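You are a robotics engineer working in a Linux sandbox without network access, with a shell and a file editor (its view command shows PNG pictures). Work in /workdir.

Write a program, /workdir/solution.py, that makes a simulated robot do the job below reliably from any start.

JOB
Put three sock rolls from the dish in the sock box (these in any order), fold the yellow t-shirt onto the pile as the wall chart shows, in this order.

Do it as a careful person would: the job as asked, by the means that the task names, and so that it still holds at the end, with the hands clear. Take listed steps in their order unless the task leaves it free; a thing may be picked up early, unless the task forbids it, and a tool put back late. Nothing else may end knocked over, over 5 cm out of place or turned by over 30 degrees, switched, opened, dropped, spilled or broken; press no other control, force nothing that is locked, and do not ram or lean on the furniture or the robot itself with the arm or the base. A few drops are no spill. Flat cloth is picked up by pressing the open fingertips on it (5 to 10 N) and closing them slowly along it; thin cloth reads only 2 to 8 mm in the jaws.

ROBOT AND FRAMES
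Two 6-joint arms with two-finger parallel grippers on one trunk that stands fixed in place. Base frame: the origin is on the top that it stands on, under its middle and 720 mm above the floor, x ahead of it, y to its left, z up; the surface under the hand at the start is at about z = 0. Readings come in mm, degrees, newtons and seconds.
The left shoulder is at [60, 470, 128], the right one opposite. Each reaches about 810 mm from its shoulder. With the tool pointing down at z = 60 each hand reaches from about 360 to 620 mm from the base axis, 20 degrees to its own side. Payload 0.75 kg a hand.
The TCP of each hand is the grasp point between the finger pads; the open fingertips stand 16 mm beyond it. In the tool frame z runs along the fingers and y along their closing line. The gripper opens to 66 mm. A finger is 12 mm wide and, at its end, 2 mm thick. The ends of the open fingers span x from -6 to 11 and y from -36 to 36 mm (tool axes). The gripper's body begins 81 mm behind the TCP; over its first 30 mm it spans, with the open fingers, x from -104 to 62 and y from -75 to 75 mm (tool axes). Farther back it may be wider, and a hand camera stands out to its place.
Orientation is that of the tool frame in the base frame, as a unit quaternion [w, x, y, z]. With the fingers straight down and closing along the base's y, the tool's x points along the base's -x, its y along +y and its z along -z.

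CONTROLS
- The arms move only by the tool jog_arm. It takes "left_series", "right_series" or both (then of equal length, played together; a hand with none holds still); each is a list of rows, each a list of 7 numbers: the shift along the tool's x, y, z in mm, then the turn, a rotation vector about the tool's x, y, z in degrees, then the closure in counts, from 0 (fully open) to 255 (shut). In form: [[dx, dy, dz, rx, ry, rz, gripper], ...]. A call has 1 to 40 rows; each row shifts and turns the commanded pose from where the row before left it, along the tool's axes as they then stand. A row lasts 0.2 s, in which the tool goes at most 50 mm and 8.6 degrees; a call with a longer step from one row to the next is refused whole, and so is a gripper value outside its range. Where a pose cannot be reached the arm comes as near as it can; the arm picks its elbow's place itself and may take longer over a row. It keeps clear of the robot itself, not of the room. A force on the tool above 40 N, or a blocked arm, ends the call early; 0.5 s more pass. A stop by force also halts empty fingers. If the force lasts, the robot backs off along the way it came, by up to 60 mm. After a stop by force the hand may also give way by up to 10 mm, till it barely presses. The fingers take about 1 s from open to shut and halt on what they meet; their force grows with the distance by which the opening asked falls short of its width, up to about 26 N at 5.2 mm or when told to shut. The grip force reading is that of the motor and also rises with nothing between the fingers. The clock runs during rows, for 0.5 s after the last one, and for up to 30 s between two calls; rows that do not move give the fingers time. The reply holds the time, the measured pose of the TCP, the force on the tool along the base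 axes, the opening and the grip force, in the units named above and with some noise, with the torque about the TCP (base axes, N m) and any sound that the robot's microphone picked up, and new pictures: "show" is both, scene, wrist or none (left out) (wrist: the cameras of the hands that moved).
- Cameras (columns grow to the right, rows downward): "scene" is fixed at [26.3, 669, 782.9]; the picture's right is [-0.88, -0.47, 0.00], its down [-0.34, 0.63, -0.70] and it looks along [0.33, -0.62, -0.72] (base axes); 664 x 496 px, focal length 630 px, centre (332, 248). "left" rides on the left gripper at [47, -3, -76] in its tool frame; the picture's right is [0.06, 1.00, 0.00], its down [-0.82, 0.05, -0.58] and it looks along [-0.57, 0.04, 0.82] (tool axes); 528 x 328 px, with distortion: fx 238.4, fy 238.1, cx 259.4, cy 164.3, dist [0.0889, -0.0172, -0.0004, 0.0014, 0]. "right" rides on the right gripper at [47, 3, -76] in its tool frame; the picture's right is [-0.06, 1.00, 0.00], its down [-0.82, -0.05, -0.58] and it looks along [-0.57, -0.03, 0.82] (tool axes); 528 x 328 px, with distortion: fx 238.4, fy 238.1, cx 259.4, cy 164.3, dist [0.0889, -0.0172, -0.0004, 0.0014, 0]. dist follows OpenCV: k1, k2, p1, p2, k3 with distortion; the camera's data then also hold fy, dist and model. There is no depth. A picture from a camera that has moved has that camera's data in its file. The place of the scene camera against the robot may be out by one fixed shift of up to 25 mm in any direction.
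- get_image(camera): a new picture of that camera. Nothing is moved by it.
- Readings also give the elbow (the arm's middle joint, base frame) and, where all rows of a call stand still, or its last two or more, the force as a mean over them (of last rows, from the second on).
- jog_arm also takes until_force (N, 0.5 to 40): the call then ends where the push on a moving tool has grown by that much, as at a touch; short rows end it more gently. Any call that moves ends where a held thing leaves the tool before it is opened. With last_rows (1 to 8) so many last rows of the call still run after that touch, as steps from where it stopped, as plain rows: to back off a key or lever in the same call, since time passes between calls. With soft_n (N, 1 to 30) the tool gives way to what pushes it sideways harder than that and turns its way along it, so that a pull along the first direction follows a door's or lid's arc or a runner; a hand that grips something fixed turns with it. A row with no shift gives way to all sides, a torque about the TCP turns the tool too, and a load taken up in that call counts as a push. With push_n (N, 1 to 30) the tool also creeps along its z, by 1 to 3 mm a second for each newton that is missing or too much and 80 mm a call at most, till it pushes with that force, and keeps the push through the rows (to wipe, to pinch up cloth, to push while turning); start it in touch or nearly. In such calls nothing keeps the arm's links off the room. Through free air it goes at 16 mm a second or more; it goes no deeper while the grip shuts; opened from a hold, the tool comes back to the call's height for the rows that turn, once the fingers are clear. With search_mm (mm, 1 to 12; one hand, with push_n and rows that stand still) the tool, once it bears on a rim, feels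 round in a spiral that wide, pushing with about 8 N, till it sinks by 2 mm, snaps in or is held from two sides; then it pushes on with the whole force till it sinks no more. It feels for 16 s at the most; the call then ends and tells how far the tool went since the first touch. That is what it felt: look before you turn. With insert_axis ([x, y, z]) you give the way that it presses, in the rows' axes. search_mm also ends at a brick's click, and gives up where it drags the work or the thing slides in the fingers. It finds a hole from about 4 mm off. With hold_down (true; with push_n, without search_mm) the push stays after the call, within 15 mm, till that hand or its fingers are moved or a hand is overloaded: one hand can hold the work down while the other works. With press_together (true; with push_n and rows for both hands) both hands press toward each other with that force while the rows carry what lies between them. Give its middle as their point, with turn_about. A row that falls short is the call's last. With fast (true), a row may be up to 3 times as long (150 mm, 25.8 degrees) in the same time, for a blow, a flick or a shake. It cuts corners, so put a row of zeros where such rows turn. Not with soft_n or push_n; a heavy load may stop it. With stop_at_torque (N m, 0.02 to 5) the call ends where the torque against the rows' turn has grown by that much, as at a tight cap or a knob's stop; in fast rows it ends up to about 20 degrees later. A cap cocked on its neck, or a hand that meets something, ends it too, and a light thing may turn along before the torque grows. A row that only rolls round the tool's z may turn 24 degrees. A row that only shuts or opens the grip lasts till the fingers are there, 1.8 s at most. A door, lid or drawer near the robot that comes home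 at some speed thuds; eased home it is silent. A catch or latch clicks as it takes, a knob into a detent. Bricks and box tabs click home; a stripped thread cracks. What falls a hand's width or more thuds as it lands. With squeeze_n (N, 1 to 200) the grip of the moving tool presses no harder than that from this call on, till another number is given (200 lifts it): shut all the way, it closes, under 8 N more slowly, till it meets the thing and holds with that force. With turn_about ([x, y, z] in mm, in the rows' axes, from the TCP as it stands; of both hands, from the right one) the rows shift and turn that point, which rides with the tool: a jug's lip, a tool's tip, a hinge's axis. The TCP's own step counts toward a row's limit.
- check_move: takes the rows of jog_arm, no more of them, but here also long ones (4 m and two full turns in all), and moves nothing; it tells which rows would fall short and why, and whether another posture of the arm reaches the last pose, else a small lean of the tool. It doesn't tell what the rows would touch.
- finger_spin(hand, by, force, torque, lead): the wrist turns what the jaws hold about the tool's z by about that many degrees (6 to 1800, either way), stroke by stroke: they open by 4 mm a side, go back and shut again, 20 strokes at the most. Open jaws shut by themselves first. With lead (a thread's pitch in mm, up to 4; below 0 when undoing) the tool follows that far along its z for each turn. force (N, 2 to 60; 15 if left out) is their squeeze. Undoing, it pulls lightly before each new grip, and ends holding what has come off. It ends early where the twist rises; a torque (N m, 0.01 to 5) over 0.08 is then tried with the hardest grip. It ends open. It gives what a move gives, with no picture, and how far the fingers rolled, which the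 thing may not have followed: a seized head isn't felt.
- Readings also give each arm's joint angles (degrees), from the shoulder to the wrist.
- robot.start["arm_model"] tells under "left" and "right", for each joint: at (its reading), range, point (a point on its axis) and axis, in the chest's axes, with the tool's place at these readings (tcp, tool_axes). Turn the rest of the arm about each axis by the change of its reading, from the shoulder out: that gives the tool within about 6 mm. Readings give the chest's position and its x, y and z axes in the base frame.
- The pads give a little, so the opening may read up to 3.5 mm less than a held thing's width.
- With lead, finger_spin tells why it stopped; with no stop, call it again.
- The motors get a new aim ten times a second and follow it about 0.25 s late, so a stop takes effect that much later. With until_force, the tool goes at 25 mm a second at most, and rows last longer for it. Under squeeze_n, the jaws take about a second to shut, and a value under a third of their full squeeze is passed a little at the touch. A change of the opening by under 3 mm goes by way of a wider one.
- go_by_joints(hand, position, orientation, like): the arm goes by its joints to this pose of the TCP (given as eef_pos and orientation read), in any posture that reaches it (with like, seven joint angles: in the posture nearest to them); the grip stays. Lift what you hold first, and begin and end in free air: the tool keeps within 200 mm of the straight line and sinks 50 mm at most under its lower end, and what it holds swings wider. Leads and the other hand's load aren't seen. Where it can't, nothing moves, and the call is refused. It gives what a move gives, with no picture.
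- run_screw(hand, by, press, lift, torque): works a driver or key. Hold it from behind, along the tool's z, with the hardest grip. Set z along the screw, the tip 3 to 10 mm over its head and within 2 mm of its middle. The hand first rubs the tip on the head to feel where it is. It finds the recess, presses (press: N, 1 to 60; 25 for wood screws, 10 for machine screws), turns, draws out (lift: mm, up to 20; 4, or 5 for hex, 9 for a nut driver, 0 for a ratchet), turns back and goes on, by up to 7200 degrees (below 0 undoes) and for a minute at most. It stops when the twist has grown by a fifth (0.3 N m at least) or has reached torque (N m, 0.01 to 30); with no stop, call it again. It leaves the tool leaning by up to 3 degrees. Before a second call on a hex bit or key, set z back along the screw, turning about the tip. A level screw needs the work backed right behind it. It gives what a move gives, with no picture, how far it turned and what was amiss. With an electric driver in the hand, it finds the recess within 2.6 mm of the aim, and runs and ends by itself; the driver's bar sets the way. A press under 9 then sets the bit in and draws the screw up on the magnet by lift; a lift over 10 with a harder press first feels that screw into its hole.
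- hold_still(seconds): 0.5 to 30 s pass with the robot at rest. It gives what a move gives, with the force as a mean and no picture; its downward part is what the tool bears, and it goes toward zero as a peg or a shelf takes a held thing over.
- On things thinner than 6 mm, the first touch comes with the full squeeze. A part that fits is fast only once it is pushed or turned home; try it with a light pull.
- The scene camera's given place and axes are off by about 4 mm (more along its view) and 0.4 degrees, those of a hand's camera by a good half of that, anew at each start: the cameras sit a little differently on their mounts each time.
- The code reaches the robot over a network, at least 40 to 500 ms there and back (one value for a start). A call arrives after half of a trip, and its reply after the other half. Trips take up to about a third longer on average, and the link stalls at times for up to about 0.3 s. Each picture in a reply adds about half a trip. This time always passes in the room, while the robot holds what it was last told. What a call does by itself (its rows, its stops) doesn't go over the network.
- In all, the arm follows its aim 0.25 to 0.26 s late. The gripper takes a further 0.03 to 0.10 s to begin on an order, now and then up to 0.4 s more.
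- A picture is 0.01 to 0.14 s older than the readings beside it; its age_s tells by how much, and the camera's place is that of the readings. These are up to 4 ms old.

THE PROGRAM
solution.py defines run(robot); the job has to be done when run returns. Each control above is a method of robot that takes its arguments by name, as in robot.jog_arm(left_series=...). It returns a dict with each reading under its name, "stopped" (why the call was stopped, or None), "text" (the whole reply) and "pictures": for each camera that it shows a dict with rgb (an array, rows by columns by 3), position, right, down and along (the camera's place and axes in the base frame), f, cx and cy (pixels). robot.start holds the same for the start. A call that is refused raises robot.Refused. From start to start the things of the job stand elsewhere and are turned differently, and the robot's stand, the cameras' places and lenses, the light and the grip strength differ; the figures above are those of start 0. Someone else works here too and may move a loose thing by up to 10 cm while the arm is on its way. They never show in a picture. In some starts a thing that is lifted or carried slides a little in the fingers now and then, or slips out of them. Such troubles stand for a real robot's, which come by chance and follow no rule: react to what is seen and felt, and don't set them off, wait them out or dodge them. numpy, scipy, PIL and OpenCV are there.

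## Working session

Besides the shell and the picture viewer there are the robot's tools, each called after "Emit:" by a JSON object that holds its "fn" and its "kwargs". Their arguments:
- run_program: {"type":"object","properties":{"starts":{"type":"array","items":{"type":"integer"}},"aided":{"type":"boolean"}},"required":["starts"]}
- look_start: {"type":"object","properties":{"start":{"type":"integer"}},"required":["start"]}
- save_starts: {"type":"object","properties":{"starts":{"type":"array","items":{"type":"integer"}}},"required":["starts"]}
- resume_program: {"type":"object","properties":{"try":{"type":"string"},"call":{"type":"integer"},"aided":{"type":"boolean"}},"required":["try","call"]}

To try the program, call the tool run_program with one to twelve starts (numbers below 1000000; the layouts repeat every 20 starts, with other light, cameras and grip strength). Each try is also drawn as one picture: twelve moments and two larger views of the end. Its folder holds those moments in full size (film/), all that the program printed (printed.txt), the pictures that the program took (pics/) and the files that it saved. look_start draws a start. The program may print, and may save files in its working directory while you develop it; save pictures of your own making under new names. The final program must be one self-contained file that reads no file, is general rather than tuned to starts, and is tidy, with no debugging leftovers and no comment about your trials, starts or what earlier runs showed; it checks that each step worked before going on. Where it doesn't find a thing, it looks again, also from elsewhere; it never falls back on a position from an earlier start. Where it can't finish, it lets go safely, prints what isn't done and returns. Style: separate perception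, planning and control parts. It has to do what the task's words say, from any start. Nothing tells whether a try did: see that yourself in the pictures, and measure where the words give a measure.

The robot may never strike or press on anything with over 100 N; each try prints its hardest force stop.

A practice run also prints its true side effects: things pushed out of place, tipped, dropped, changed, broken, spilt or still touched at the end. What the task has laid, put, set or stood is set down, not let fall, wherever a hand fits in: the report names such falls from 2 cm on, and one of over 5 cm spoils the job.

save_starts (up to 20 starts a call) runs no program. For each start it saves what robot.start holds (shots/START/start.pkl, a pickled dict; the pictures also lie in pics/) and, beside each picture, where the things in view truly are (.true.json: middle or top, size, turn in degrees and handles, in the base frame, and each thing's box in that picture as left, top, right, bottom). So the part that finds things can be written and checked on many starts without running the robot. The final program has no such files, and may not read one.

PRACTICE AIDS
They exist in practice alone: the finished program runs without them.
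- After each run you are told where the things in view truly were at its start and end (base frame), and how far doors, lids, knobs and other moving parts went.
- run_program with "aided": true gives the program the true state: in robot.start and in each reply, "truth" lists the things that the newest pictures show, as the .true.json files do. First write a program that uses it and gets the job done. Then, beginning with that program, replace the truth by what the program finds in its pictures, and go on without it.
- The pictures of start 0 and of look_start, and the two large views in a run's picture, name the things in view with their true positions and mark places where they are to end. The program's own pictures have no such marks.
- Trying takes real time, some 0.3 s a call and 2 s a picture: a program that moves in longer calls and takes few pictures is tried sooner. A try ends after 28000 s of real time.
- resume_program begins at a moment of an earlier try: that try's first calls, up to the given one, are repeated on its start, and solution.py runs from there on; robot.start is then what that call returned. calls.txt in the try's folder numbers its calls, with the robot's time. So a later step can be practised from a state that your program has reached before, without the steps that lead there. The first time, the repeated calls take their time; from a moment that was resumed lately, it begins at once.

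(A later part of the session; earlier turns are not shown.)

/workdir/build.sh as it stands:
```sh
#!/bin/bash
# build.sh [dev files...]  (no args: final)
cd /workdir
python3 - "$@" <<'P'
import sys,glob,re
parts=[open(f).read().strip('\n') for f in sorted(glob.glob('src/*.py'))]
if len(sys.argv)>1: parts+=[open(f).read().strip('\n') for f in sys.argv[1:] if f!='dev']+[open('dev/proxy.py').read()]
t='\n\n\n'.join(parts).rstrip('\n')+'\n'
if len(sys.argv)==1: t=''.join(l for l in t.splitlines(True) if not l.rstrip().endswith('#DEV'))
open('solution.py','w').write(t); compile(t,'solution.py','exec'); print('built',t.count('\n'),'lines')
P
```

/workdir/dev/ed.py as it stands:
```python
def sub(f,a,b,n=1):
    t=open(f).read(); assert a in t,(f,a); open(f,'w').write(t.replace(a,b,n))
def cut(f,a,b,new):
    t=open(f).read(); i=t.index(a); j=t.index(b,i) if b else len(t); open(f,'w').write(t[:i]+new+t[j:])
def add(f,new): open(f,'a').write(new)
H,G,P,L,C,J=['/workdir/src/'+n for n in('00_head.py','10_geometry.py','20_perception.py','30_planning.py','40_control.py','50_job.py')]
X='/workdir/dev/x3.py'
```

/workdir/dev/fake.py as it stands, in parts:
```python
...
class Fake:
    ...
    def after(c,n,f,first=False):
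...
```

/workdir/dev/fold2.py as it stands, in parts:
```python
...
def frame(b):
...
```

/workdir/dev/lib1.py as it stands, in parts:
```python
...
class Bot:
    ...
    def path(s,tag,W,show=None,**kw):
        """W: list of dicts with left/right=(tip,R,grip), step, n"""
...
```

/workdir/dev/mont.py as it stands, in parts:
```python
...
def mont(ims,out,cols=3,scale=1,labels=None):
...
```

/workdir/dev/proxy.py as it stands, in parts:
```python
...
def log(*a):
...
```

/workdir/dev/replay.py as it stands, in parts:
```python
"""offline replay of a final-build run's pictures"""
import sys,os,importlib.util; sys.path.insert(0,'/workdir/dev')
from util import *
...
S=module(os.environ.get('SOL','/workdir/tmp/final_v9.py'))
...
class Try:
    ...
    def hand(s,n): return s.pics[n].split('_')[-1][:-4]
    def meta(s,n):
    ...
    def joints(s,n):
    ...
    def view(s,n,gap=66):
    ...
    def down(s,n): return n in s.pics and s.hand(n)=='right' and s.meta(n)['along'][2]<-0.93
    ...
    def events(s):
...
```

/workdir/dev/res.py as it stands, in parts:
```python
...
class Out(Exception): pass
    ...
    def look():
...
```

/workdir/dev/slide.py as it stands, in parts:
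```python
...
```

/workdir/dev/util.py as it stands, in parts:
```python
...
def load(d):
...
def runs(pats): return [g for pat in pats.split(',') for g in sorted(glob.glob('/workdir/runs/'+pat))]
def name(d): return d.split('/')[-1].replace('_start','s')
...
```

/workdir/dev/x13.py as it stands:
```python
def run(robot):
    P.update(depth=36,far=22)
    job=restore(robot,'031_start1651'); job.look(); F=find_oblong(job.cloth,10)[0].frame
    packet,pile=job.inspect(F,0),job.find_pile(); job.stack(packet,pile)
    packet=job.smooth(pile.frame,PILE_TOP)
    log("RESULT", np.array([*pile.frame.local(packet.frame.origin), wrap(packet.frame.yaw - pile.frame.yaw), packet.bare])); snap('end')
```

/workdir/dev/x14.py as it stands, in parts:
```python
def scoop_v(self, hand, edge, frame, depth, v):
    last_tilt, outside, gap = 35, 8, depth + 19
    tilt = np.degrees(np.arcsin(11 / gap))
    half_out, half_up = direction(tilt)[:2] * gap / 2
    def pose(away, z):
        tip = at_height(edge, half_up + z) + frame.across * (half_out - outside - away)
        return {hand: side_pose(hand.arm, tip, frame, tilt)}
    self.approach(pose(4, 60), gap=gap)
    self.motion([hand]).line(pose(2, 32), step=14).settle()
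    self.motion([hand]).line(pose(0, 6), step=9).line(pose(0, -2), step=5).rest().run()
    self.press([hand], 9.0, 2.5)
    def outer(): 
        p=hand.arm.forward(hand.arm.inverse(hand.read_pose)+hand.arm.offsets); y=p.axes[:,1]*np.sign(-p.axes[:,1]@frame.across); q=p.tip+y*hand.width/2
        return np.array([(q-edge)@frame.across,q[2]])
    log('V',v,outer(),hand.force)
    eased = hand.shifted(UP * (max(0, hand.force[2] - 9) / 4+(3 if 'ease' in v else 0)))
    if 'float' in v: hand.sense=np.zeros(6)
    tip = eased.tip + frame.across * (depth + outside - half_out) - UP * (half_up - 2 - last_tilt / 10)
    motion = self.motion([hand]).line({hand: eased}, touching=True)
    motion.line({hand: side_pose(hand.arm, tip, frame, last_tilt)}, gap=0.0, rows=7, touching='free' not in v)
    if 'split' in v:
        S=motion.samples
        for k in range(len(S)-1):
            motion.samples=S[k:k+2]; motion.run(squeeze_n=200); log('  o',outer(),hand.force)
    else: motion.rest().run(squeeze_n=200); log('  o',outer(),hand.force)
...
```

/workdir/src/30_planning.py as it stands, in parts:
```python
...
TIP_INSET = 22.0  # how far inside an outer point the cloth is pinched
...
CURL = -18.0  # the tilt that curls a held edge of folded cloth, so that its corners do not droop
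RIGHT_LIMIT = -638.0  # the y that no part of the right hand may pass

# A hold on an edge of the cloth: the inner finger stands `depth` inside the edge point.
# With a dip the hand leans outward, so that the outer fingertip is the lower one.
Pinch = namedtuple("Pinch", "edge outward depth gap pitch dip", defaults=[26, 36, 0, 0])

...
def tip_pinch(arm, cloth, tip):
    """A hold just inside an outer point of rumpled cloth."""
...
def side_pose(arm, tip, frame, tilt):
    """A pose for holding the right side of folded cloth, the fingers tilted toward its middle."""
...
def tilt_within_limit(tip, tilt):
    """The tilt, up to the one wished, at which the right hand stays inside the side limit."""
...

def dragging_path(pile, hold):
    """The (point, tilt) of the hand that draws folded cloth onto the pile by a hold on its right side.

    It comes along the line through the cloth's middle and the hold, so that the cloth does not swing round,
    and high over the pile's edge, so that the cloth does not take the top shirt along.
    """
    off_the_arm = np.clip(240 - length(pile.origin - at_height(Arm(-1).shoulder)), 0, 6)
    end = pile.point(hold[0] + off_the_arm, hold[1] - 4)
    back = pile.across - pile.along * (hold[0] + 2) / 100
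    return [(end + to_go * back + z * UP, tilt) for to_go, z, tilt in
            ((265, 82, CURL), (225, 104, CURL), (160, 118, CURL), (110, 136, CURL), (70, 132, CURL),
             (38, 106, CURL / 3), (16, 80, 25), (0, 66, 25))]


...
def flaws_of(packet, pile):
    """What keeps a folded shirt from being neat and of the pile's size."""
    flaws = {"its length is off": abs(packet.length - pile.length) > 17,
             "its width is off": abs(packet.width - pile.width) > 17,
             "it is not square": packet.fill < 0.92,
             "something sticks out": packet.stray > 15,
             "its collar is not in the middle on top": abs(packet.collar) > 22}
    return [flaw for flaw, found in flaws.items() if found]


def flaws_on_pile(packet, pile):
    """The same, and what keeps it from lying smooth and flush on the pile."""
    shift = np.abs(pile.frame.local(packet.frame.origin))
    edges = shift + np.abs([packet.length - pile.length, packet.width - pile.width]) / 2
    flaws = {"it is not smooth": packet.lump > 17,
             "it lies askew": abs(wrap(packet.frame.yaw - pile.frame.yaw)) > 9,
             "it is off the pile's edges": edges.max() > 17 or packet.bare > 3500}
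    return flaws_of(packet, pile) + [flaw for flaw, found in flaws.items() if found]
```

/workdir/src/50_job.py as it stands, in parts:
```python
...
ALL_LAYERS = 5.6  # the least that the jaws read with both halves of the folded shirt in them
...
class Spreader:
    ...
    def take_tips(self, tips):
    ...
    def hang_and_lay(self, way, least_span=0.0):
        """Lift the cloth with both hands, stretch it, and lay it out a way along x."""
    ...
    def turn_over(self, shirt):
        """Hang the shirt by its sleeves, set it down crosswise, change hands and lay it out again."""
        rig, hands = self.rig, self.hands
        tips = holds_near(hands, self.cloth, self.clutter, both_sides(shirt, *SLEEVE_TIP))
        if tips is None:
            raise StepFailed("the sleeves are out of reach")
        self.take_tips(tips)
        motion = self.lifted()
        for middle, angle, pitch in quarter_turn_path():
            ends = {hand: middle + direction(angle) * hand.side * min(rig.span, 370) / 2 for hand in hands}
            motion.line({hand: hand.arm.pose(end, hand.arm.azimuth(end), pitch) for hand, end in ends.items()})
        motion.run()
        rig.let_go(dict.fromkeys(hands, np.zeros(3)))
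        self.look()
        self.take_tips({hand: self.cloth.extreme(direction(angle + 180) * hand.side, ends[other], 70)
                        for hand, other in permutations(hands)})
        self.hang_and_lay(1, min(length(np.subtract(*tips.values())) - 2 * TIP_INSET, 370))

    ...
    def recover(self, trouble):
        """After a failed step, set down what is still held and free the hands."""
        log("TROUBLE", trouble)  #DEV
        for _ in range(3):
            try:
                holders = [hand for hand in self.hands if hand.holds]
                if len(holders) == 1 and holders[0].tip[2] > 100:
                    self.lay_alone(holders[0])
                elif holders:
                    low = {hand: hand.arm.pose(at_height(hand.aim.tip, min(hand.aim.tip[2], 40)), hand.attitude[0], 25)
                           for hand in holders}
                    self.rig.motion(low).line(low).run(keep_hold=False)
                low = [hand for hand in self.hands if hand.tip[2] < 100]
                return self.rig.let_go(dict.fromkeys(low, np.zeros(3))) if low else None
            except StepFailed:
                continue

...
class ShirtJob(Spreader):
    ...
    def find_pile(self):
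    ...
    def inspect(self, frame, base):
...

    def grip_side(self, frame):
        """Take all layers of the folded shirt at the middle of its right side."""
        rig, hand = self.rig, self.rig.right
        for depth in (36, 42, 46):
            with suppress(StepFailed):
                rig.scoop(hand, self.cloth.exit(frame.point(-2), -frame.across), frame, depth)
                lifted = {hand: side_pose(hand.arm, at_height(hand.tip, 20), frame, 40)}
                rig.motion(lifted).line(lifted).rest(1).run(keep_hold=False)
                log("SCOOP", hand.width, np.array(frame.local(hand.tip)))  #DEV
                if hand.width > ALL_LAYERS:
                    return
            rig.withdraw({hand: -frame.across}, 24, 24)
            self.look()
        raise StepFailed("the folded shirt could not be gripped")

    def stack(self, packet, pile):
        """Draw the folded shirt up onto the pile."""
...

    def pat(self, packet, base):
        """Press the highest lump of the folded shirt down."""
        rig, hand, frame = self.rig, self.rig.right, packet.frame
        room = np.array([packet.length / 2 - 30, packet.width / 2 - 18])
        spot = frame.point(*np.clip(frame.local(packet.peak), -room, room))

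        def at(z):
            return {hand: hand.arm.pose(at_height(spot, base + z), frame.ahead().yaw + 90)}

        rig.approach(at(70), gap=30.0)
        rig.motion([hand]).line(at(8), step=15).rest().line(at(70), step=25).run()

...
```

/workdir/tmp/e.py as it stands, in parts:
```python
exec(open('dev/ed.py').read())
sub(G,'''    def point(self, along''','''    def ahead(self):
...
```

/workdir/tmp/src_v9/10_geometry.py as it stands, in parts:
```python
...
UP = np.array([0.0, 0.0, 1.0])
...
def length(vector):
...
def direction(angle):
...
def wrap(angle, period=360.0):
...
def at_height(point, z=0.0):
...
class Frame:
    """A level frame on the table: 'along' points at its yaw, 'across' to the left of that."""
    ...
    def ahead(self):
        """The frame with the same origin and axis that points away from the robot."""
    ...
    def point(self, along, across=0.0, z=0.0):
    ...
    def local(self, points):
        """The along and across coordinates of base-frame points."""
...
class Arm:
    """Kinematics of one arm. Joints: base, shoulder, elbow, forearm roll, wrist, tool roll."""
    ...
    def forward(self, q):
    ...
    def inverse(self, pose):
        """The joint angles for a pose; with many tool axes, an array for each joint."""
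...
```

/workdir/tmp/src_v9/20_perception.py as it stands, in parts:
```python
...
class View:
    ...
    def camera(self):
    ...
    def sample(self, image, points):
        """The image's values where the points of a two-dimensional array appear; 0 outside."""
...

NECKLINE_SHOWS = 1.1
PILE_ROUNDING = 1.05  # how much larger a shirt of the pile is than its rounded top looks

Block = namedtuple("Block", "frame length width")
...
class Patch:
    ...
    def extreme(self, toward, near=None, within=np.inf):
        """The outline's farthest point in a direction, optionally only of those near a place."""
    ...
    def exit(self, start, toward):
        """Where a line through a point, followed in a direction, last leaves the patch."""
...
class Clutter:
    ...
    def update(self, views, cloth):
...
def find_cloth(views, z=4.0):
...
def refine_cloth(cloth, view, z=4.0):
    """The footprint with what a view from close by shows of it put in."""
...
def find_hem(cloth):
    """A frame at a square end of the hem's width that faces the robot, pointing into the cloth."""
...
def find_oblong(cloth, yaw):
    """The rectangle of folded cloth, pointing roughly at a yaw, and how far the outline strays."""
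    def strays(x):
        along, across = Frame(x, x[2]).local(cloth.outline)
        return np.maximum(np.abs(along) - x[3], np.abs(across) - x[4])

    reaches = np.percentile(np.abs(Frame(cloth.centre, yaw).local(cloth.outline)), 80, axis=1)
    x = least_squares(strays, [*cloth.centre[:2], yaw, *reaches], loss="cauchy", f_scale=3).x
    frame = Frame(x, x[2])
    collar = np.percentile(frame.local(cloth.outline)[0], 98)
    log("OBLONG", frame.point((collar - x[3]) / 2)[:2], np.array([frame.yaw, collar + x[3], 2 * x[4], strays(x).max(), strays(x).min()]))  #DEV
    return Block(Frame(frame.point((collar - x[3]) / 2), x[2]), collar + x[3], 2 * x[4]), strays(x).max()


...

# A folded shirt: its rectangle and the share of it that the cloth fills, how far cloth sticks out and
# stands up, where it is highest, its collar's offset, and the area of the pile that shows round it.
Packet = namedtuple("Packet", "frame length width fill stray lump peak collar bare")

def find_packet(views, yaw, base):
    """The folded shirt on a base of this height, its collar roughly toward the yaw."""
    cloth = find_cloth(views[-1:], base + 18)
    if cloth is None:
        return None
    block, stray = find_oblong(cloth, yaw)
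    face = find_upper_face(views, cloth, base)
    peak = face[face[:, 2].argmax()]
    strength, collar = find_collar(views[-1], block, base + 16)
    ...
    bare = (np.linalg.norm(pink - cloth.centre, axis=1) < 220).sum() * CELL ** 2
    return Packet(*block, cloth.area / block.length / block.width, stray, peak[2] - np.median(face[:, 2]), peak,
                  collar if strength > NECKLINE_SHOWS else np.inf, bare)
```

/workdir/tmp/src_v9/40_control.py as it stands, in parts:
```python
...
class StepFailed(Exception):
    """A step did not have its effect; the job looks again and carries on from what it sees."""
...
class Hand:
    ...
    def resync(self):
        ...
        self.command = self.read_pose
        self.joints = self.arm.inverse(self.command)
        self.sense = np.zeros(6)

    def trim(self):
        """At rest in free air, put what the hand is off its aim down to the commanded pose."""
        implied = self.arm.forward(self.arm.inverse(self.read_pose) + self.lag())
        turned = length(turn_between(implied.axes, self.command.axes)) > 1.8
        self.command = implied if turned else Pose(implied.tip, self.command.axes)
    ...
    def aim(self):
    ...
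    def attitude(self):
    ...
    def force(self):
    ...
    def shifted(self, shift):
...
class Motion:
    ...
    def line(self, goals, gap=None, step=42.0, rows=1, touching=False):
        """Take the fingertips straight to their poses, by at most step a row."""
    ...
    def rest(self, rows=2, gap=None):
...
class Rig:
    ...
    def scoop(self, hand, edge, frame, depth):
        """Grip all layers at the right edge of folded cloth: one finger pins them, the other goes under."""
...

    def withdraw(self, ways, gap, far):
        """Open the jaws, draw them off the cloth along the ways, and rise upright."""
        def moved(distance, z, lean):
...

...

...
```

View /workdir/tmp/m.png

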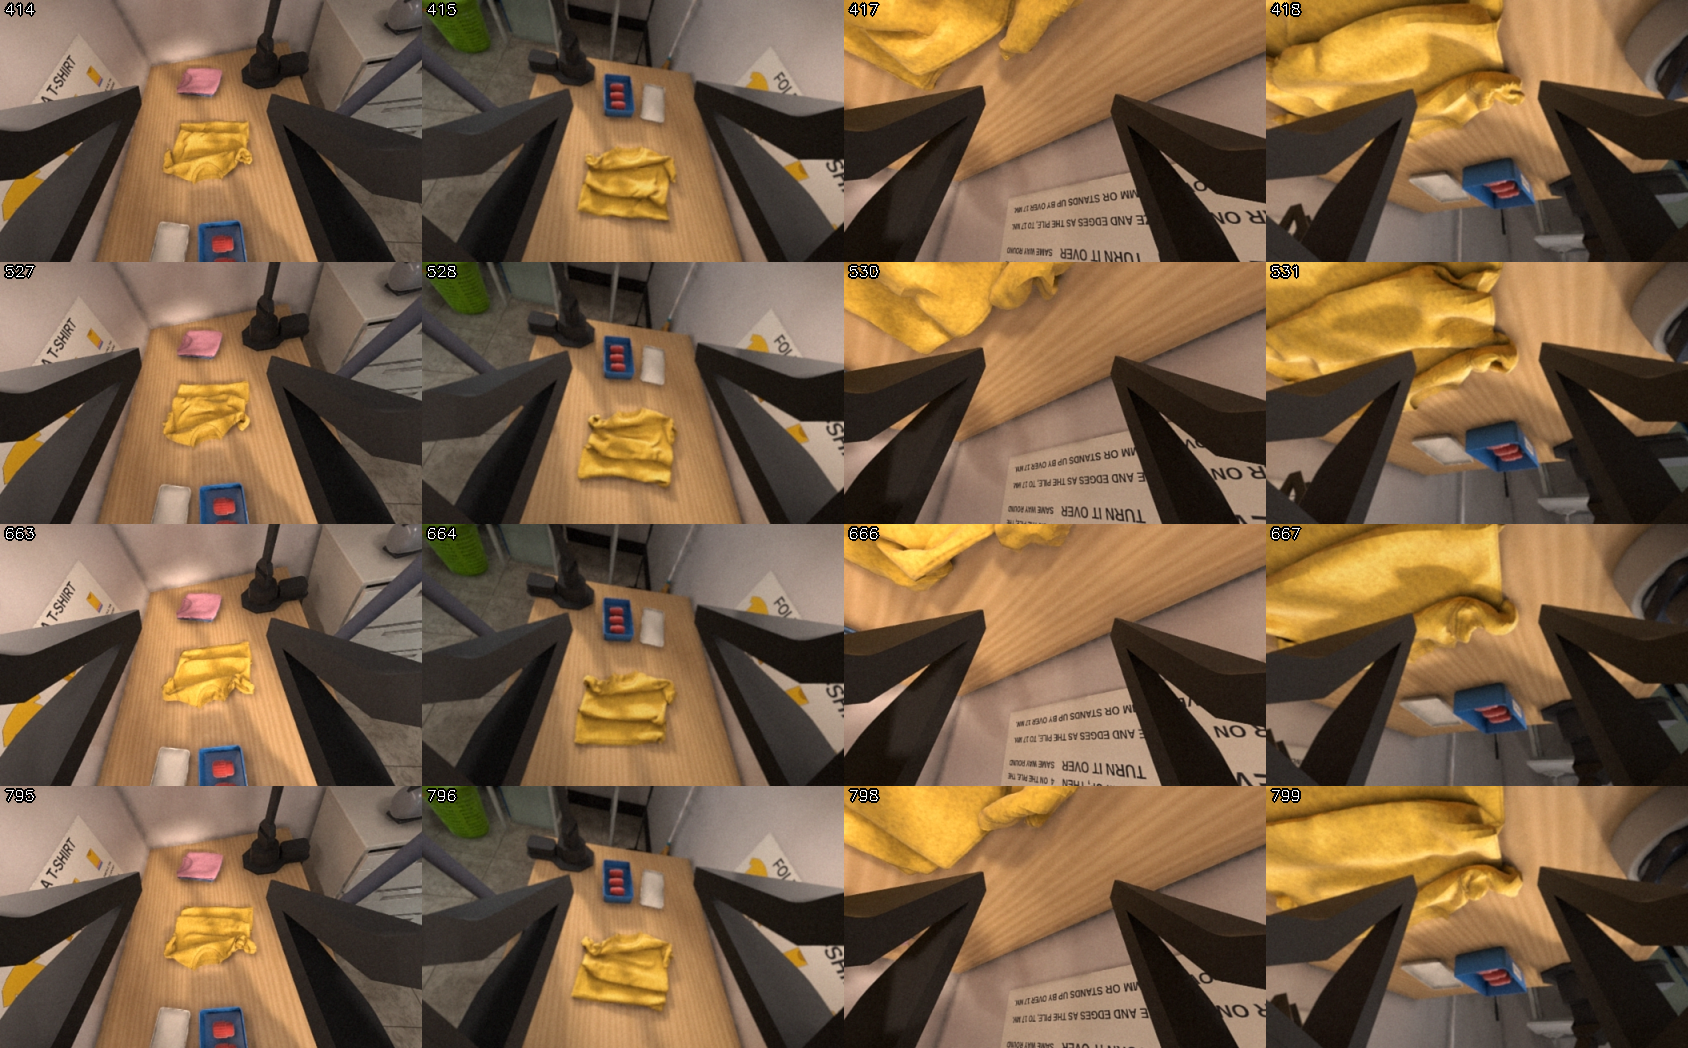

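```bash
cd /workdir; cat > dev/turns.py <<'E'
import sys; sys.path.insert(0,'/workdir/dev')
from replay import *
from mont import mont
ims=[];lab=[];keep=[]
X,Y=np.meshgrid(np.arange(570,100,-1.5),np.arange(110,-220,-1.5),indexing='ij'); P=np.stack([X,Y,X*0+8],-1)
px=lambda p:(int((110-p[1])/1.5),int((570-p[0])/1.5))
for d in runs(sys.argv[1]):
    t=Try(d); ev=list(t.events())
    for i,(e,n) in enumerate(ev[:-2]):
        if e!='neck' or ev[i+1][0]!='look' or ev[i+1][1]-n>20: continue
        n0,n1=ev[i+1][1],ev[i+2][1]
        V=[t.view(n0),t.view(n0+1)]; c=S.find_cloth(V); c1=S.find_cloth([t.view(n1),t.view(n1+1)]); ok=bool(S.find_hem(c1))
        im=V[0].sample(V[0].rgb[...,::-1],P).astype(np.uint8).copy()
        ends={s:np.array([335,-10,14.])+S.direction(185)*s*185 for s in(1,-1)}
        k=t.ns.index(n0)
        for m in t.ns[k+2:k+4]:
            a=t.arms[t.hand(m)]; cv2.circle(im,px(a.forward(t.joints(m)+a.offsets).tip),4,(0,0,255),2)
        for s in(1,-1): cv2.circle(im,px(ends[s]),3,(255,0,0),2)
        ims.append(im); lab.append(f'{d[-4:]} {n0} {"ok" if ok else "BAD"}'); keep.append((d,n0,ok))
pickle.dump(keep,open('/workdir/tmp/turns.pkl','wb'))
mont(ims,'/workdir/tmp/m.png',8,1.0,lab)
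E
python3 dev/turns.py '037_*'
```

```text
(no output)
```

View /workdir/tmp/m.png

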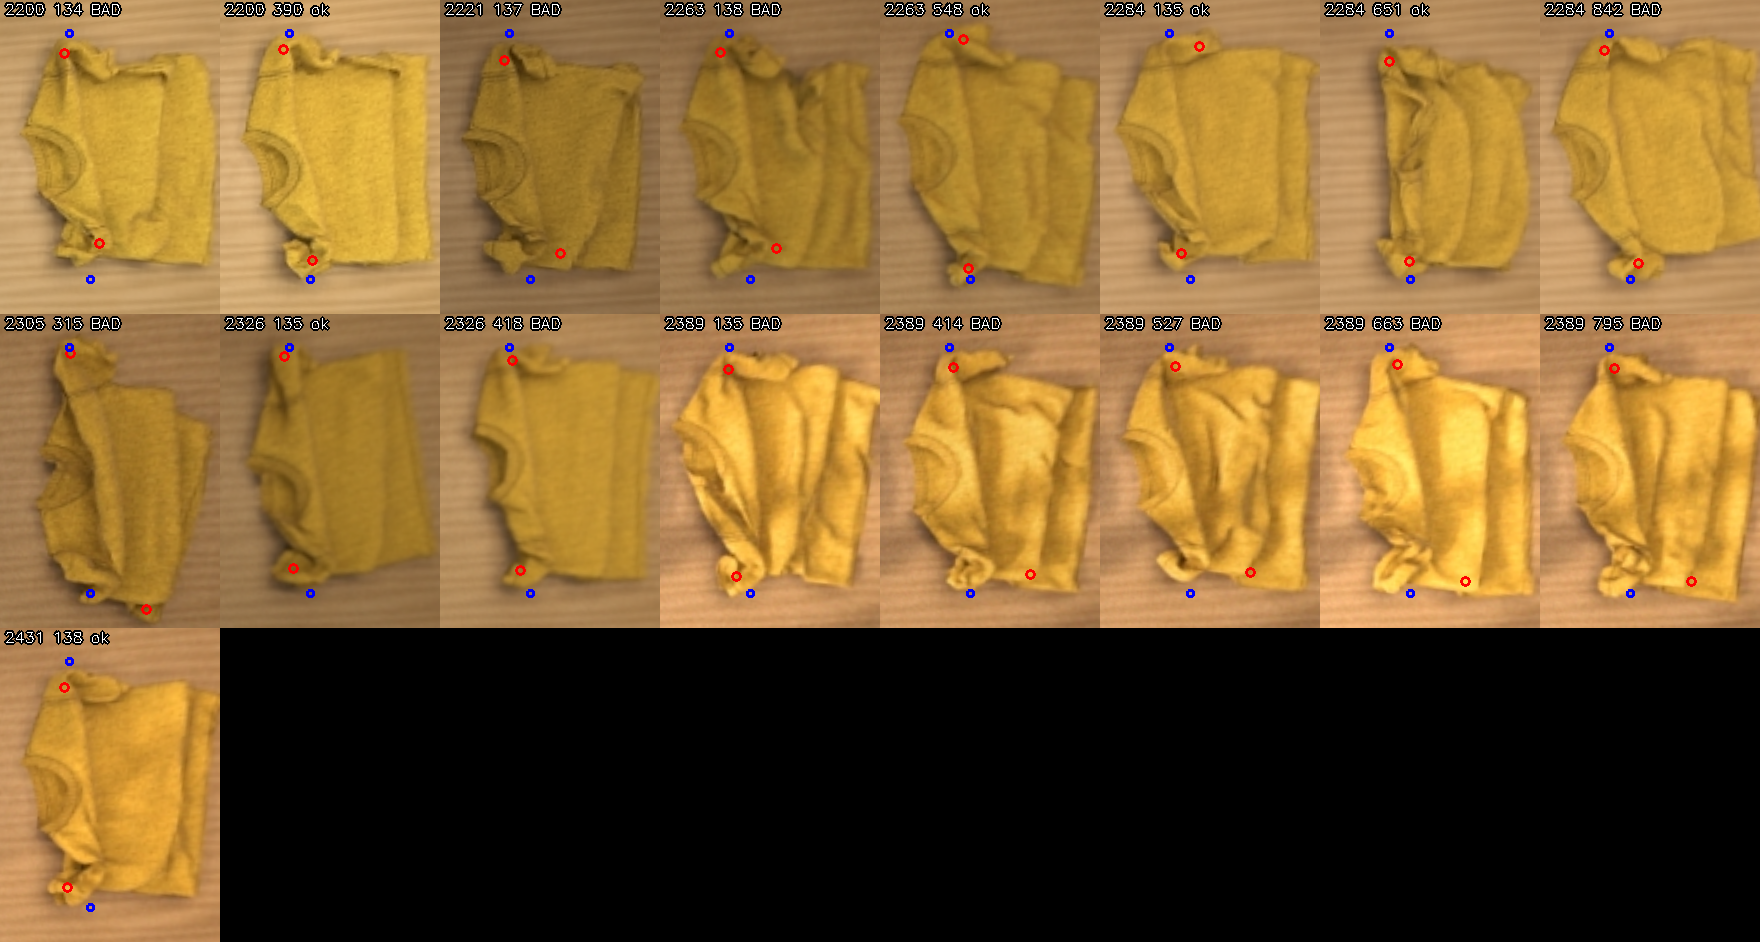

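```bash
cd /workdir; python3 - <<'E'
import sys; sys.path.insert(0,'/workdir/dev')
from replay import *
from mont import mont
ims=[];lab=[]
X,Y=np.meshgrid(np.arange(570,100,-1.5),np.arange(110,-220,-1.5),indexing='ij'); P=np.stack([X,Y,X*0+8],-1)
X,Y=np.meshgrid(np.arange(660,60,-2.7),np.arange(260,-340,-2.7),indexing='ij'); Q=np.stack([X,Y,X*0+4],-1)
px=lambda p:(int((110-p[1])/1.5),int((570-p[0])/1.5)); after=[]
for d,n0,ok in pickle.load(open('tmp/turns.pkl','rb')):
    t=Try(d); V=[t.view(n0),t.view(n0+1)]; c=S.find_cloth(V)
    im=V[0].sample(V[0].rgb[...,::-1],P).astype(np.uint8).copy()
    ends={s:np.array([335,-10,14.])+S.direction(185)*s*185 for s in(1,-1)}; k=t.ns.index(n0)
    tips={s:c.extreme(S.direction(185-90-50*s),ends[-s],70) for s in (1,-1)}
    for (h,s),m in zip((('left',1),('right',-1)),t.ns[k+2:k+4]):
        c=S.refine_cloth(c,t.view(m)); p=S.tip_pinch(t.arms[h],c,tips[s])
        cv2.circle(im,px(tips[s]),2,(255,0,0),2); cv2.line(im,px(p.edge-20*p.outward),px(p.edge+20*p.outward),(0,0,255),1); cv2.circle(im,px(p.edge-16*p.outward),2,(0,0,255),2)
    ims.append(im); lab.append(f'{d[-4:]} {n0} {"ok" if ok else "BAD"} {S.length(tips[1]-tips[-1]):.0f}')
    if (d[-4:],n0) in (('2284',842),('2326',418),('2389',135),('2200',134),('2221',137),('2263',138),('2200',390)):
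        n1=[n for e,n in t.events() if e=='look' and n>n0][0]; v=t.view(n1+1); after.append((v.sample(v.rgb[...,::-1],Q).astype(np.uint8),'after '+lab[-1]))
mont(ims+[a for a,_ in after],'/workdir/tmp/m.png',8,1.0,lab+[b for _,b in after])
E
```

```text
(no output)
```

View /workdir/tmp/m.png

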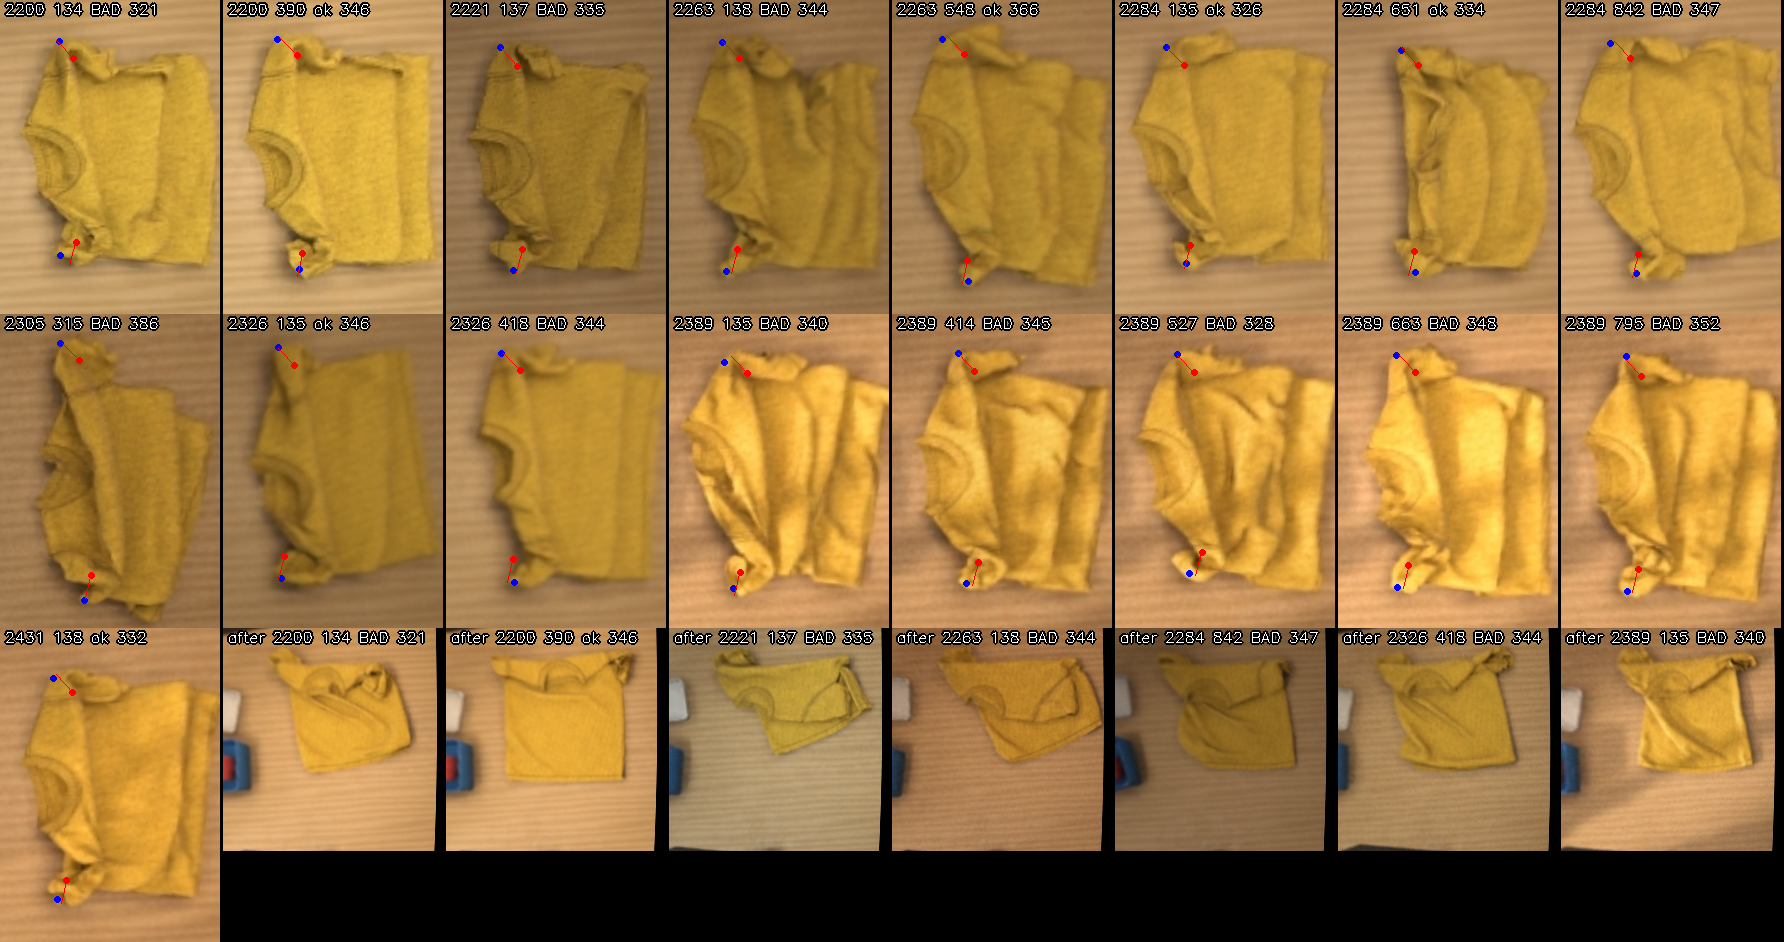

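```bash
cd /workdir; cat > dev/gates.py <<'E'
import sys; sys.path.insert(0,'/workdir/dev')
from replay import *
def meas(V,pile,base):
    c=S.find_cloth(V[-1:],base+18); b,st=S.find_oblong(c,pile.frame.yaw); al,ac=b.frame.local(c.outline)
    o=dict(L=b.length,W=b.width,st=st,tip=al.max()-b.length/2,back=-al.min()-b.length/2,l=ac.max()-b.width/2,r=-ac.min()-b.width/2,yaw=S.wrap(b.frame.yaw-pile.frame.yaw))
    if base:
        al,ac=pile.frame.local(c.outline); o.update(oF=al.max()-pile.length/2,oB=-al.min()-pile.length/2,oL=ac.max()-pile.width/2,oR=-ac.min()-pile.width/2)
        o['al'],o['ac']=pile.frame.local(b.frame.origin); o['head']=pile.frame.yaw
    else: o['x']=b.frame.origin[0]; o['al']=pile.frame.local(b.frame.origin)[0]
    return o
rows=[]
for d in runs(sys.argv[1]):
    t=Try(d); pile=None; tab=None; on=[]; i=20
    def flush():
        global on
        if on and tab: rows.append((name(d),tab,on[0],on[-1])); print(name(d),'T',*[f'{k}{v:.0f}' for k,v in tab.items()],'| P',len(on),*[f'{k}{v:.0f}' for k,v in on[-1].items()],flush=True)
        on=[]
    while i<len(t.ns):
        tri=t.ns[i:i+3]; z=[t.meta(n)['position'][2] for n in tri]
        if t.down(tri[0]) and z[0]>490 and len(tri)>1 and t.down(tri[1]): pile=S.find_pile(t.view(tri[1])) or pile; i+=2; continue
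        if pile and len(tri)==3 and all(t.hand(n)=='right' and t.meta(n)['along'][2]<-.9 for n in tri) and 330<min(z) and max(z)<490:
            V=[t.view(n) for n in tri]
            if V[-1].camera()[0][1]<-330: on.append(meas(V,pile,42))
            else: flush(); tab=meas(V,pile,0)
            i+=3; continue
        i+=1
    flush()
pickle.dump(rows,open('/workdir/tmp/gates_'+sys.argv[1][:3]+'.pkl','wb'))
E
export OMP_NUM_THREADS=1 OPENBLAS_NUM_THREADS=1; (python3 dev/gates.py '036_*' > tmp/a.txt 2>&1 &  python3 dev/gates.py '037_*' > tmp/b.txt 2>&1; wait); cat tmp/a.txt tmp/b.txt
```

```text
036s1762 T L227 W180 st14 tip6 back4 l3 r4 yaw5 x306 al9 | P 3 L220 W181 st10 tip4 back5 l3 r3 yaw5 oF12 oB-2 oL4 oR3 al7 ac1 head-2
036s1850 T L218 W186 st11 tip4 back4 l3 r4 yaw-7 x283 al59 | P 2 L221 W193 st14 tip5 back3 l3 r3 yaw-2 oF4 oB-2 oL8 oR2 al3 ac3 head19
036s1894 T L227 W182 st8 tip4 back4 l4 r3 yaw17 x412 al-174 | P 2 L227 W190 st8 tip3 back3 l3 r5 yaw7 oF8 oB5 oL16 oR5 al-1 ac3 head-30
036s2005 T L229 W190 st9 tip3 back3 l3 r5 yaw1 x386 al8 | P 3 L227 W196 st10 tip2 back3 l3 r8 yaw-3 oF10 oB-3 oL9 oR14 al6 ac-1 head-0
036s2027 T L222 W187 st11 tip3 back4 l3 r2 yaw2 x410 al-45 | P 1 L218 W190 st13 tip7 back3 l5 r4 yaw3 oF5 oB-1 oL3 oR13 al3 ac-5 head-12
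036s2048 T L225 W177 st18 tip7 back2 l7 r4 yaw12 x411 al-129 | P 3 L226 W185 st14 tip4 back3 l5 r8 yaw-2 oF8 oB-3 oL9 oR3 al5 ac2 head-21
036s2095 T L222 W180 st9 tip2 back5 l5 r4 yaw-10 x270 al129 | P 3 L225 W196 st12 tip4 back4 l3 r5 yaw3 oF16 oB-5 oL11 oR6 al10 ac1 head23
036s2117 T L223 W189 st16 tip6 back3 l3 r3 yaw2 x411 al-95 | P 2 L220 W193 st9 tip4 back3 l4 r3 yaw-0 oF3 oB-3 oL1 oR8 al2 ac-4 head-15
036s2159 T L226 W188 st13 tip5 back3 l3 r6 yaw-5 x277 al4 | P 3 L222 W194 st10 tip4 back5 l3 r8 yaw2 oF0 oB5 oL8 oR7 al-1 ac2 head19
036s2182 T L220 W189 st12 tip5 back4 l5 r6 yaw-6 x319 al18 | P 3 L218 W193 st7 tip3 back3 l3 r5 yaw2 oF11 oB-12 oL-1 oR11 al11 ac-4 head-3
037s2200 T L219 W193 st14 tip6 back3 l3 r2 yaw1 x413 al-44 | P 1 L213 W190 st12 tip4 back3 l3 r4 yaw-1 oF-3 oB-5 oL-23 oR31 al0 ac-27 head-12
037s2200 T L222 W190 st10 tip3 back4 l4 r3 yaw2 x408 al-47 | P 2 L221 W192 st11 tip3 back3 l2 r3 yaw3 oF-1 oB4 oL11 oR2 al-3 ac4 head-12
037s2221 T L238 W191 st13 tip5 back5 l10 r7 yaw8 x286 al8 | P 4 L226 W205 st14 tip6 back3 l12 r4 yaw-3 oF9 oB6 oL18 oR10 al0 ac0 head18
037s2242 T L222 W184 st9 tip4 back2 l3 r5 yaw2 x315 al16 | P 2 L219 W190 st11 tip4 back5 l2 r5 yaw2 oF7 oB-6 oL7 oR-1 al8 ac5 head-2
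037s2263 T L233 W195 st13 tip3 back6 l4 r3 yaw5 x416 al-30 | P 3 L226 W194 st15 tip5 back5 l4 r3 yaw-4 oF6 oB1 oL13 oR5 al-1 ac4 head-5
037s2263 T L222 W186 st9 tip4 back4 l2 r4 yaw-4 x418 al-31 | P 3 L222 W192 st13 tip7 back4 l3 r6 yaw0 oF10 oB-4 oL3 oR8 al6 ac-1 head-4
037s2284 T L218 W182 st10 tip3 back5 l6 r7 yaw5 x409 al-37 | P 3 L213 W188 st18 tip6 back4 l6 r3 yaw6 oF-7 oB1 oL10 oR5 al-2 ac1 head-14
037s2284 T L214 W191 st9 tip2 back4 l4 r2 yaw2 x409 al-37 | P 3 L215 W200 st8 tip2 back3 l3 r2 yaw1 oF-1 oB-4 oL8 oR8 al2 ac-0 head-14
037s2305 T L224 W178 st16 tip6 back6 l4 r4 yaw0 x378 al4 | P 2 L219 W181 st9 tip2 back3 l7 r4 yaw4 oF-2 oB3 oL-21 oR27 al-2 ac-28 head0
037s2305 T L230 W187 st10 tip4 back2 l2 r3 yaw3 x376 al2 | P 3 L224 W194 st16 tip5 back2 l5 r5 yaw3 oF8 oB-5 oL12 oR2 al7 ac3 head-0
037s2305 T L219 W180 st12 tip4 back4 l2 r12 yaw1 x379 al6 | P 4 L213 W190 st12 tip4 back4 l4 r4 yaw3 oF-8 oB2 oL11 oR3 al-6 ac5 head0
037s2326 T L217 W188 st11 tip6 back2 l3 r3 yaw-3 x392 al10 | P 4 L208 W193 st11 tip6 back3 l3 r4 yaw3 oF-6 oB-3 oL9 oR4 al-2 ac1 head7
037s2326 T L231 W185 st15 tip6 back3 l4 r2 yaw3 x380 al-0 | P 3 L225 W190 st10 tip4 back3 l9 r3 yaw4 oF2 oB3 oL14 oR7 al0 ac-1 head7
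037s2347 T L226 W185 st12 tip3 back4 l4 r3 yaw1 x413 al-41 | P 1 L221 W189 st12 tip5 back4 l5 r2 yaw2 oF1 oB4 oL3 oR6 al-1 ac-1 head-12
037s2368 T L232 W180 st12 tip5 back4 l2 r4 yaw9 x408 al-132 | P 4 L228 W194 st13 tip6 back3 l7 r4 yaw8 oF3 oB6 oL23 oR4 al0 ac4 head-21
037s2389 T L227 W175 st9 tip3 back3 l3 r3 yaw3 x405 al-71 | P 2 L221 W183 st17 tip6 back2 l11 r5 yaw4 oF3 oB1 oL17 oR-2 al2 ac3 head-15
037s2389 T L231 W188 st11 tip5 back5 l4 r2 yaw4 x403 al-74 | P 2 L220 W188 st7 tip2 back5 l5 r5 yaw5 oF0 oB6 oL8 oR5 al-2 ac2 head-15
037s2410 T L221 W178 st15 tip6 back3 l5 r3 yaw-4 x275 al49 | P 2 L217 W187 st14 tip5 back2 l5 r3 yaw4 oF1 oB2 oL9 oR2 al-2 ac2 head19
037s2431 T L233 W187 st12 tip3 back3 l2 r3 yaw1 x272 al71 | P 2 L225 W193 st14 tip7 back6 l2 r5 yaw-0 oF11 oB1 oL4 oR7 al5 ac0 head14
```

```bash
cd /workdir; python3 - <<'E'
exec(open('dev/ed.py').read())
# turn-over: aim at the leading corners
sub(J,'''        self.take_tips({hand: self.cloth.extreme(direction(angle + 180) * hand.side, ends[other], 70)
                        for hand, other in permutations(hands)})
        self.hang_and_lay(1, min(length(np.subtract(*tips.values())) - 2 * TIP_INSET, 370))''',
'''        self.take_tips({hand: self.cloth.extreme(direction(angle - 90 - 50 * hand.side), ends[other], 70)
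                        for hand, other in permutations(hands)})
        self.hang_and_lay(1, min(length(np.subtract(*tips.values())) - 2 * TIP_INSET, 370))''')
# scoop
sub(C,'''        self.joints = self.arm.inverse(self.command)
        self.sense = np.zeros(6)
''','''        self.joints = self.arm.inverse(self.command)
        self.relax()

    def relax(self):
        """Stop pushing the joints against their friction, so that the arm gives way to a light touch."""
        self.sense = np.zeros(6)
''')
cut(C,'        eased = hand.shifted(','    def withdraw','''        hand.relax()  # a finger that presses hard would jam
        eased = hand.shifted(UP * max(0, hand.force[2] - 9) / 4)
        tip = eased.tip + frame.across * (depth + outside - half_out) - 1.5 * UP
        motion = self.motion([hand]).line({hand: eased}, rows=2, touching=True)
        motion.line({hand: side_pose(hand.arm, tip, frame, last_tilt)}, gap=0.0, rows=9, touching=True)
        motion.rest().run(squeeze_n=200)

''')
# a failed scoop may have moved the shirt
cut(J,'    def grip_side','    def pat(','''    def grip_side(self, packet):
        """Take all layers of the folded shirt at the middle of its right side, and tell where it lay."""
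        rig, hand = self.rig, self.rig.right
        for depth in (36, 42, 46):
            frame = packet.frame.ahead()
            with suppress(StepFailed):
                rig.scoop(hand, self.cloth.exit(frame.point(-2), -frame.across), frame, depth)
                lifted = {hand: side_pose(hand.arm, at_height(hand.tip, 20), frame, 40)}
                rig.motion(lifted).line(lifted).rest(1).run(keep_hold=False)
                log("SCOOP", hand.width, np.array(frame.local(hand.tip)))  #DEV
                if hand.width > ALL_LAYERS:
                    return frame
            rig.withdraw({hand: -frame.across}, 24, 24)
            self.look()
            packet = self.inspect(Frame(self.cloth.centre, packet.frame.yaw), 0)
        raise StepFailed("the folded shirt could not be gripped")

    def stack(self, packet, pile):
        """Draw the folded shirt up onto the pile."""
        rig, hand, frame, goal = self.rig, self.rig.right, self.grip_side(packet), aim_on(pile.frame)
        curled = side_pose(hand.arm, at_height(hand.tip, 50) - 10 * frame.across, frame, CURL)
        motion = rig.motion([hand]).line({hand: curled})
        for tip, tilt in dragging_path(goal, frame.local(hand.tip)):
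            motion.line({hand: side_pose(hand.arm, tip, goal, tilt_within_limit(tip, tilt))}, step=22)
        motion.run()
        rig.withdraw({hand: -goal.across}, 28, 22)

''')
sub(L,'def dragging_path(pile, hold):','''def aim_on(pile):
    """The frame toward which to draw folded cloth, since it trails and swings a little behind the hand."""
    off_the_arm = np.clip(240 - length(pile.origin - at_height(Arm(-1).shoulder)), 0, 6)
    return Frame(pile.ahead().point(off_the_arm, -6), pile.ahead().yaw - 2)


def dragging_path(goal, hold):''')
cut(L,'''    off_the_arm = np.clip(240 - length(pile.origin - at_height(Arm(-1).shoulder)), 0, 6)
    end =''','    return [(end + to_go','''    end, back = goal.point(*hold), goal.across - goal.along * (hold[0] + 2) / 100
''')
# gates
sub(P,'NECKLINE_SHOWS = 1.1\n','NECKLINE_SHOWS = 1.1\nCOLLAR_JUT = 6.0  # how far the collar of a neatly folded shirt stands before its shoulders\n')
sub(P,'''    collar = np.percentile(frame.local(cloth.outline)[0], 98)
''','''    along, across = frame.local(cloth.outline)
    collar = np.percentile(along, 98)
    stray = max(np.abs(across).max() - x[4], -along.min() - x[3], along.max() - x[3] - COLLAR_JUT)
''')
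sub(P,'collar + x[3], 2 * x[4]), strays(x).max()','collar + x[3], 2 * x[4]), stray')
sub(P,'''# A folded shirt: its rectangle and the share of it that the cloth fills, how far cloth sticks out and
# stands up, where it is highest, its collar's offset, and the area of the pile that shows round it.
Packet = namedtuple("Packet", "frame length width fill stray lump peak collar bare")''','''# A folded shirt: its rectangle and the share of it that the cloth fills, its outline, how far cloth sticks
# out and stands up, where it is highest, its collar's offset, and the area of the pile that shows round it.
Packet = namedtuple("Packet", "frame length width fill outline stray lump peak collar bare")''')
sub(P,'''    return Packet(*block, cloth.area / block.length / block.width, stray, peak[2] - np.median(face[:, 2]), peak,
                  collar if strength > NECKLINE_SHOWS else np.inf, bare)''','''    return Packet(*block, cloth.area / block.length / block.width, cloth.outline, stray,
                  peak[2] - np.median(face[:, 2]), peak, collar if strength > NECKLINE_SHOWS else np.inf, bare)''')
sub(L,'RIGHT_LIMIT = -638.0  # the y that no part of the right hand may pass\n','''RIGHT_LIMIT = -638.0  # the y that no part of the right hand may pass

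# What the chart allows: off the pile's size and edges, sticking out, and standing up.
SIZE_LIMIT, STRAY_LIMIT, LUMP_LIMIT = 17.0, 10.0, 17.0
''')
sub(L,'pile.length) > 17,','pile.length) > SIZE_LIMIT,'); sub(L,'pile.width) > 17,','pile.width) > SIZE_LIMIT,'); sub(L,'packet.stray > 15','packet.stray > STRAY_LIMIT')
cut(L,'    shift = np.abs(pile.frame.local(packet','    return flaws_of(packet, pile) +','''    outline = np.array(pile.frame.local(packet.outline))
    overhangs = np.array([outline.max(1), -outline.min(1)]) - [pile.length / 2, pile.width / 2]
    flaws = {"it is not smooth": packet.lump > LUMP_LIMIT,
             "it lies askew": abs(wrap(packet.frame.yaw - pile.frame.yaw)) > 9,
             "it is off the pile's edges": np.abs(overhangs).max() > SIZE_LIMIT or packet.bare > 3500}
''')
sub(J,'''                    low = {hand: hand.arm.pose(at_height(hand.aim.tip, min(hand.aim.tip[2], 40)), hand.attitude[0], 25)
                           for hand in holders}''','''                    low = {hand: hand.arm.pose(at_height(hand.aim.tip, min(hand.aim.tip[2], 40)),
                                               hand.attitude[0], 25) for hand in holders}''')
E
./build.sh dev/res.py && timeout 400 python3 dev/fake.py 2>&1 | tail -4; ./build.sh dev/res.py dev/x13.py
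```

```text
built 1860 lines
2 piled sim 2013.4000000000049 cpu 29.79410147666931
  NEAR 7 withdraw g stack [209.3 242.5 622.3] [ 329.  -544.6  162.7]
Not done: folding the t-shirt onto the pile (it is off the pile's edges).
3 piled sim 1910.400000000004 cpu 29.000553369522095
built 1868 lines
```

Emit:
{"fn": "resume_program", "kwargs": {"try": "031_start1651", "call": 206, "aided": true}}

```text
start 1651: the program ran to its end; ended at 487 s after 44 calls; force stops 0; side effects: none; picture: runs/039_start1651/film.png
truly, at the start (base frame, mm): sock roll middle [429.0, 328.0, 22.0], turned -93.0 degrees; sock box top [285.0, 333.0, 4.0], turned -88.0 degrees; sock roll middle [425.0, 257.0, 22.0], turned -86.0 degrees; sock roll middle [432.0, 400.0, 22.0], turned -100.0 degrees; small yellow t-shirt middle [288.0, -51.0, 32.0], its own corners (two of the hem, then the upper outer ends) [[209.0, -55.0, 1.0], [281.0, -47.0, 1.0], [337.0, -149.0, 1.0], [233.0, 26.0, 1.0]], the middle of its top edge [372.0, -73.0, 5.0], 21% lying open; folded pink t-shirt middle [301.0, -461.0, 31.0], turned -76.0 degrees; folded blue t-shirt middle [314.0, -460.0, 10.0], turned -79.0 degrees; sock box middle [285.0, 333.0, 28.0], turned -88.0 degrees; dish middle [429.0, 328.0, 8.0], turned -93.0 degrees
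truly, at the end (base frame, mm): sock roll middle [283.0, 276.0, 22.0], turned -88.0 degrees; sock box top [285.0, 333.0, 4.0], turned -88.0 degrees; sock roll middle [283.0, 333.0, 22.0], turned -88.0 degrees; sock roll middle [281.0, 386.0, 22.0], turned -89.0 degrees; small yellow t-shirt middle [297.0, -463.0, 52.0], its own corners (two of the hem, then the upper outer ends) [[341.0, -400.0, 49.0], [362.0, -489.0, 50.0], [330.0, -517.0, 51.0], [338.0, -467.0, 61.0]], the middle of its top edge [417.0, -446.0, 43.0], 33% lying open; folded pink t-shirt middle [301.0, -461.0, 31.0], turned -76.0 degrees; folded blue t-shirt middle [314.0, -460.0, 10.0], turned -79.0 degrees
```

```bash
cd /workdir; ./build.sh; python3 dev/slide.py '039_*'; grep -E "scoop|SCOOP|grip_side|PACKET|RESULT" runs/039_start1651/log.txt | sed 's/| l [^|]*//' | cut -c1-150; python3 - <<'E'
import sys; sys.path.insert(0,'dev')
from util import *
from mont import mont
L=load(runs('039_*')[0]); ims=[r['pictures']['right']['rgb'][...,::-1].copy() for r in L if 'right' in r['pictures'] and 'inspect' in r['tag']]
mont([i[40:,100:420] for i in ims[2::3]],'tmp/m.png',5,1.2)
E
```

```text
built 1752 lines
039s1651 head 14 slid [0. 0.] 0 left [ 93. 109.] right [-103.  -98.] back [-101. -102.] neck [116. -14.] top 72.0 [ 9.7  1.2 -0.9  0. ]
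PACKET 0 [232.5 199.7   5.3  95.6  37.3  22.3   3.3 -12. ]
16 scoop.settle r4 t418.4 real19  | r [ 291 -145   38] e[-1  2  1] F[1 1 4] w55.2
17 grip_side.scoop r7 t420.4 real26  | r [ 291 -145    6] e[0 0 3] F[-1 -2 12] w55.2
18 grip_side.scoop r13 t423.6 real43  | r [ 291 -127   10] e[5 2 7] F[0 0 3] w7.6
19 stack.grip_side r2 t424.6 real48  | r [ 294 -127   22] e[3 0 2] F[ 3  2 -1] w7.6
SCOOP 7.6 [  6.3 -61.5]
PACKET 42.0 [224.1 204.7   7.1  95.4  45.1  24.    3.4 -12. ]
PACKET 42.0 [224.3 205.8   6.7  95.8  33.9  23.7   3.2 -10. ]
PACKET 42.0 [224.4 205.    7.2  95.6  30.   22.5   3.1 -10. ]
RESULT [ 9.7  1.2 -0.9  0. ]
```

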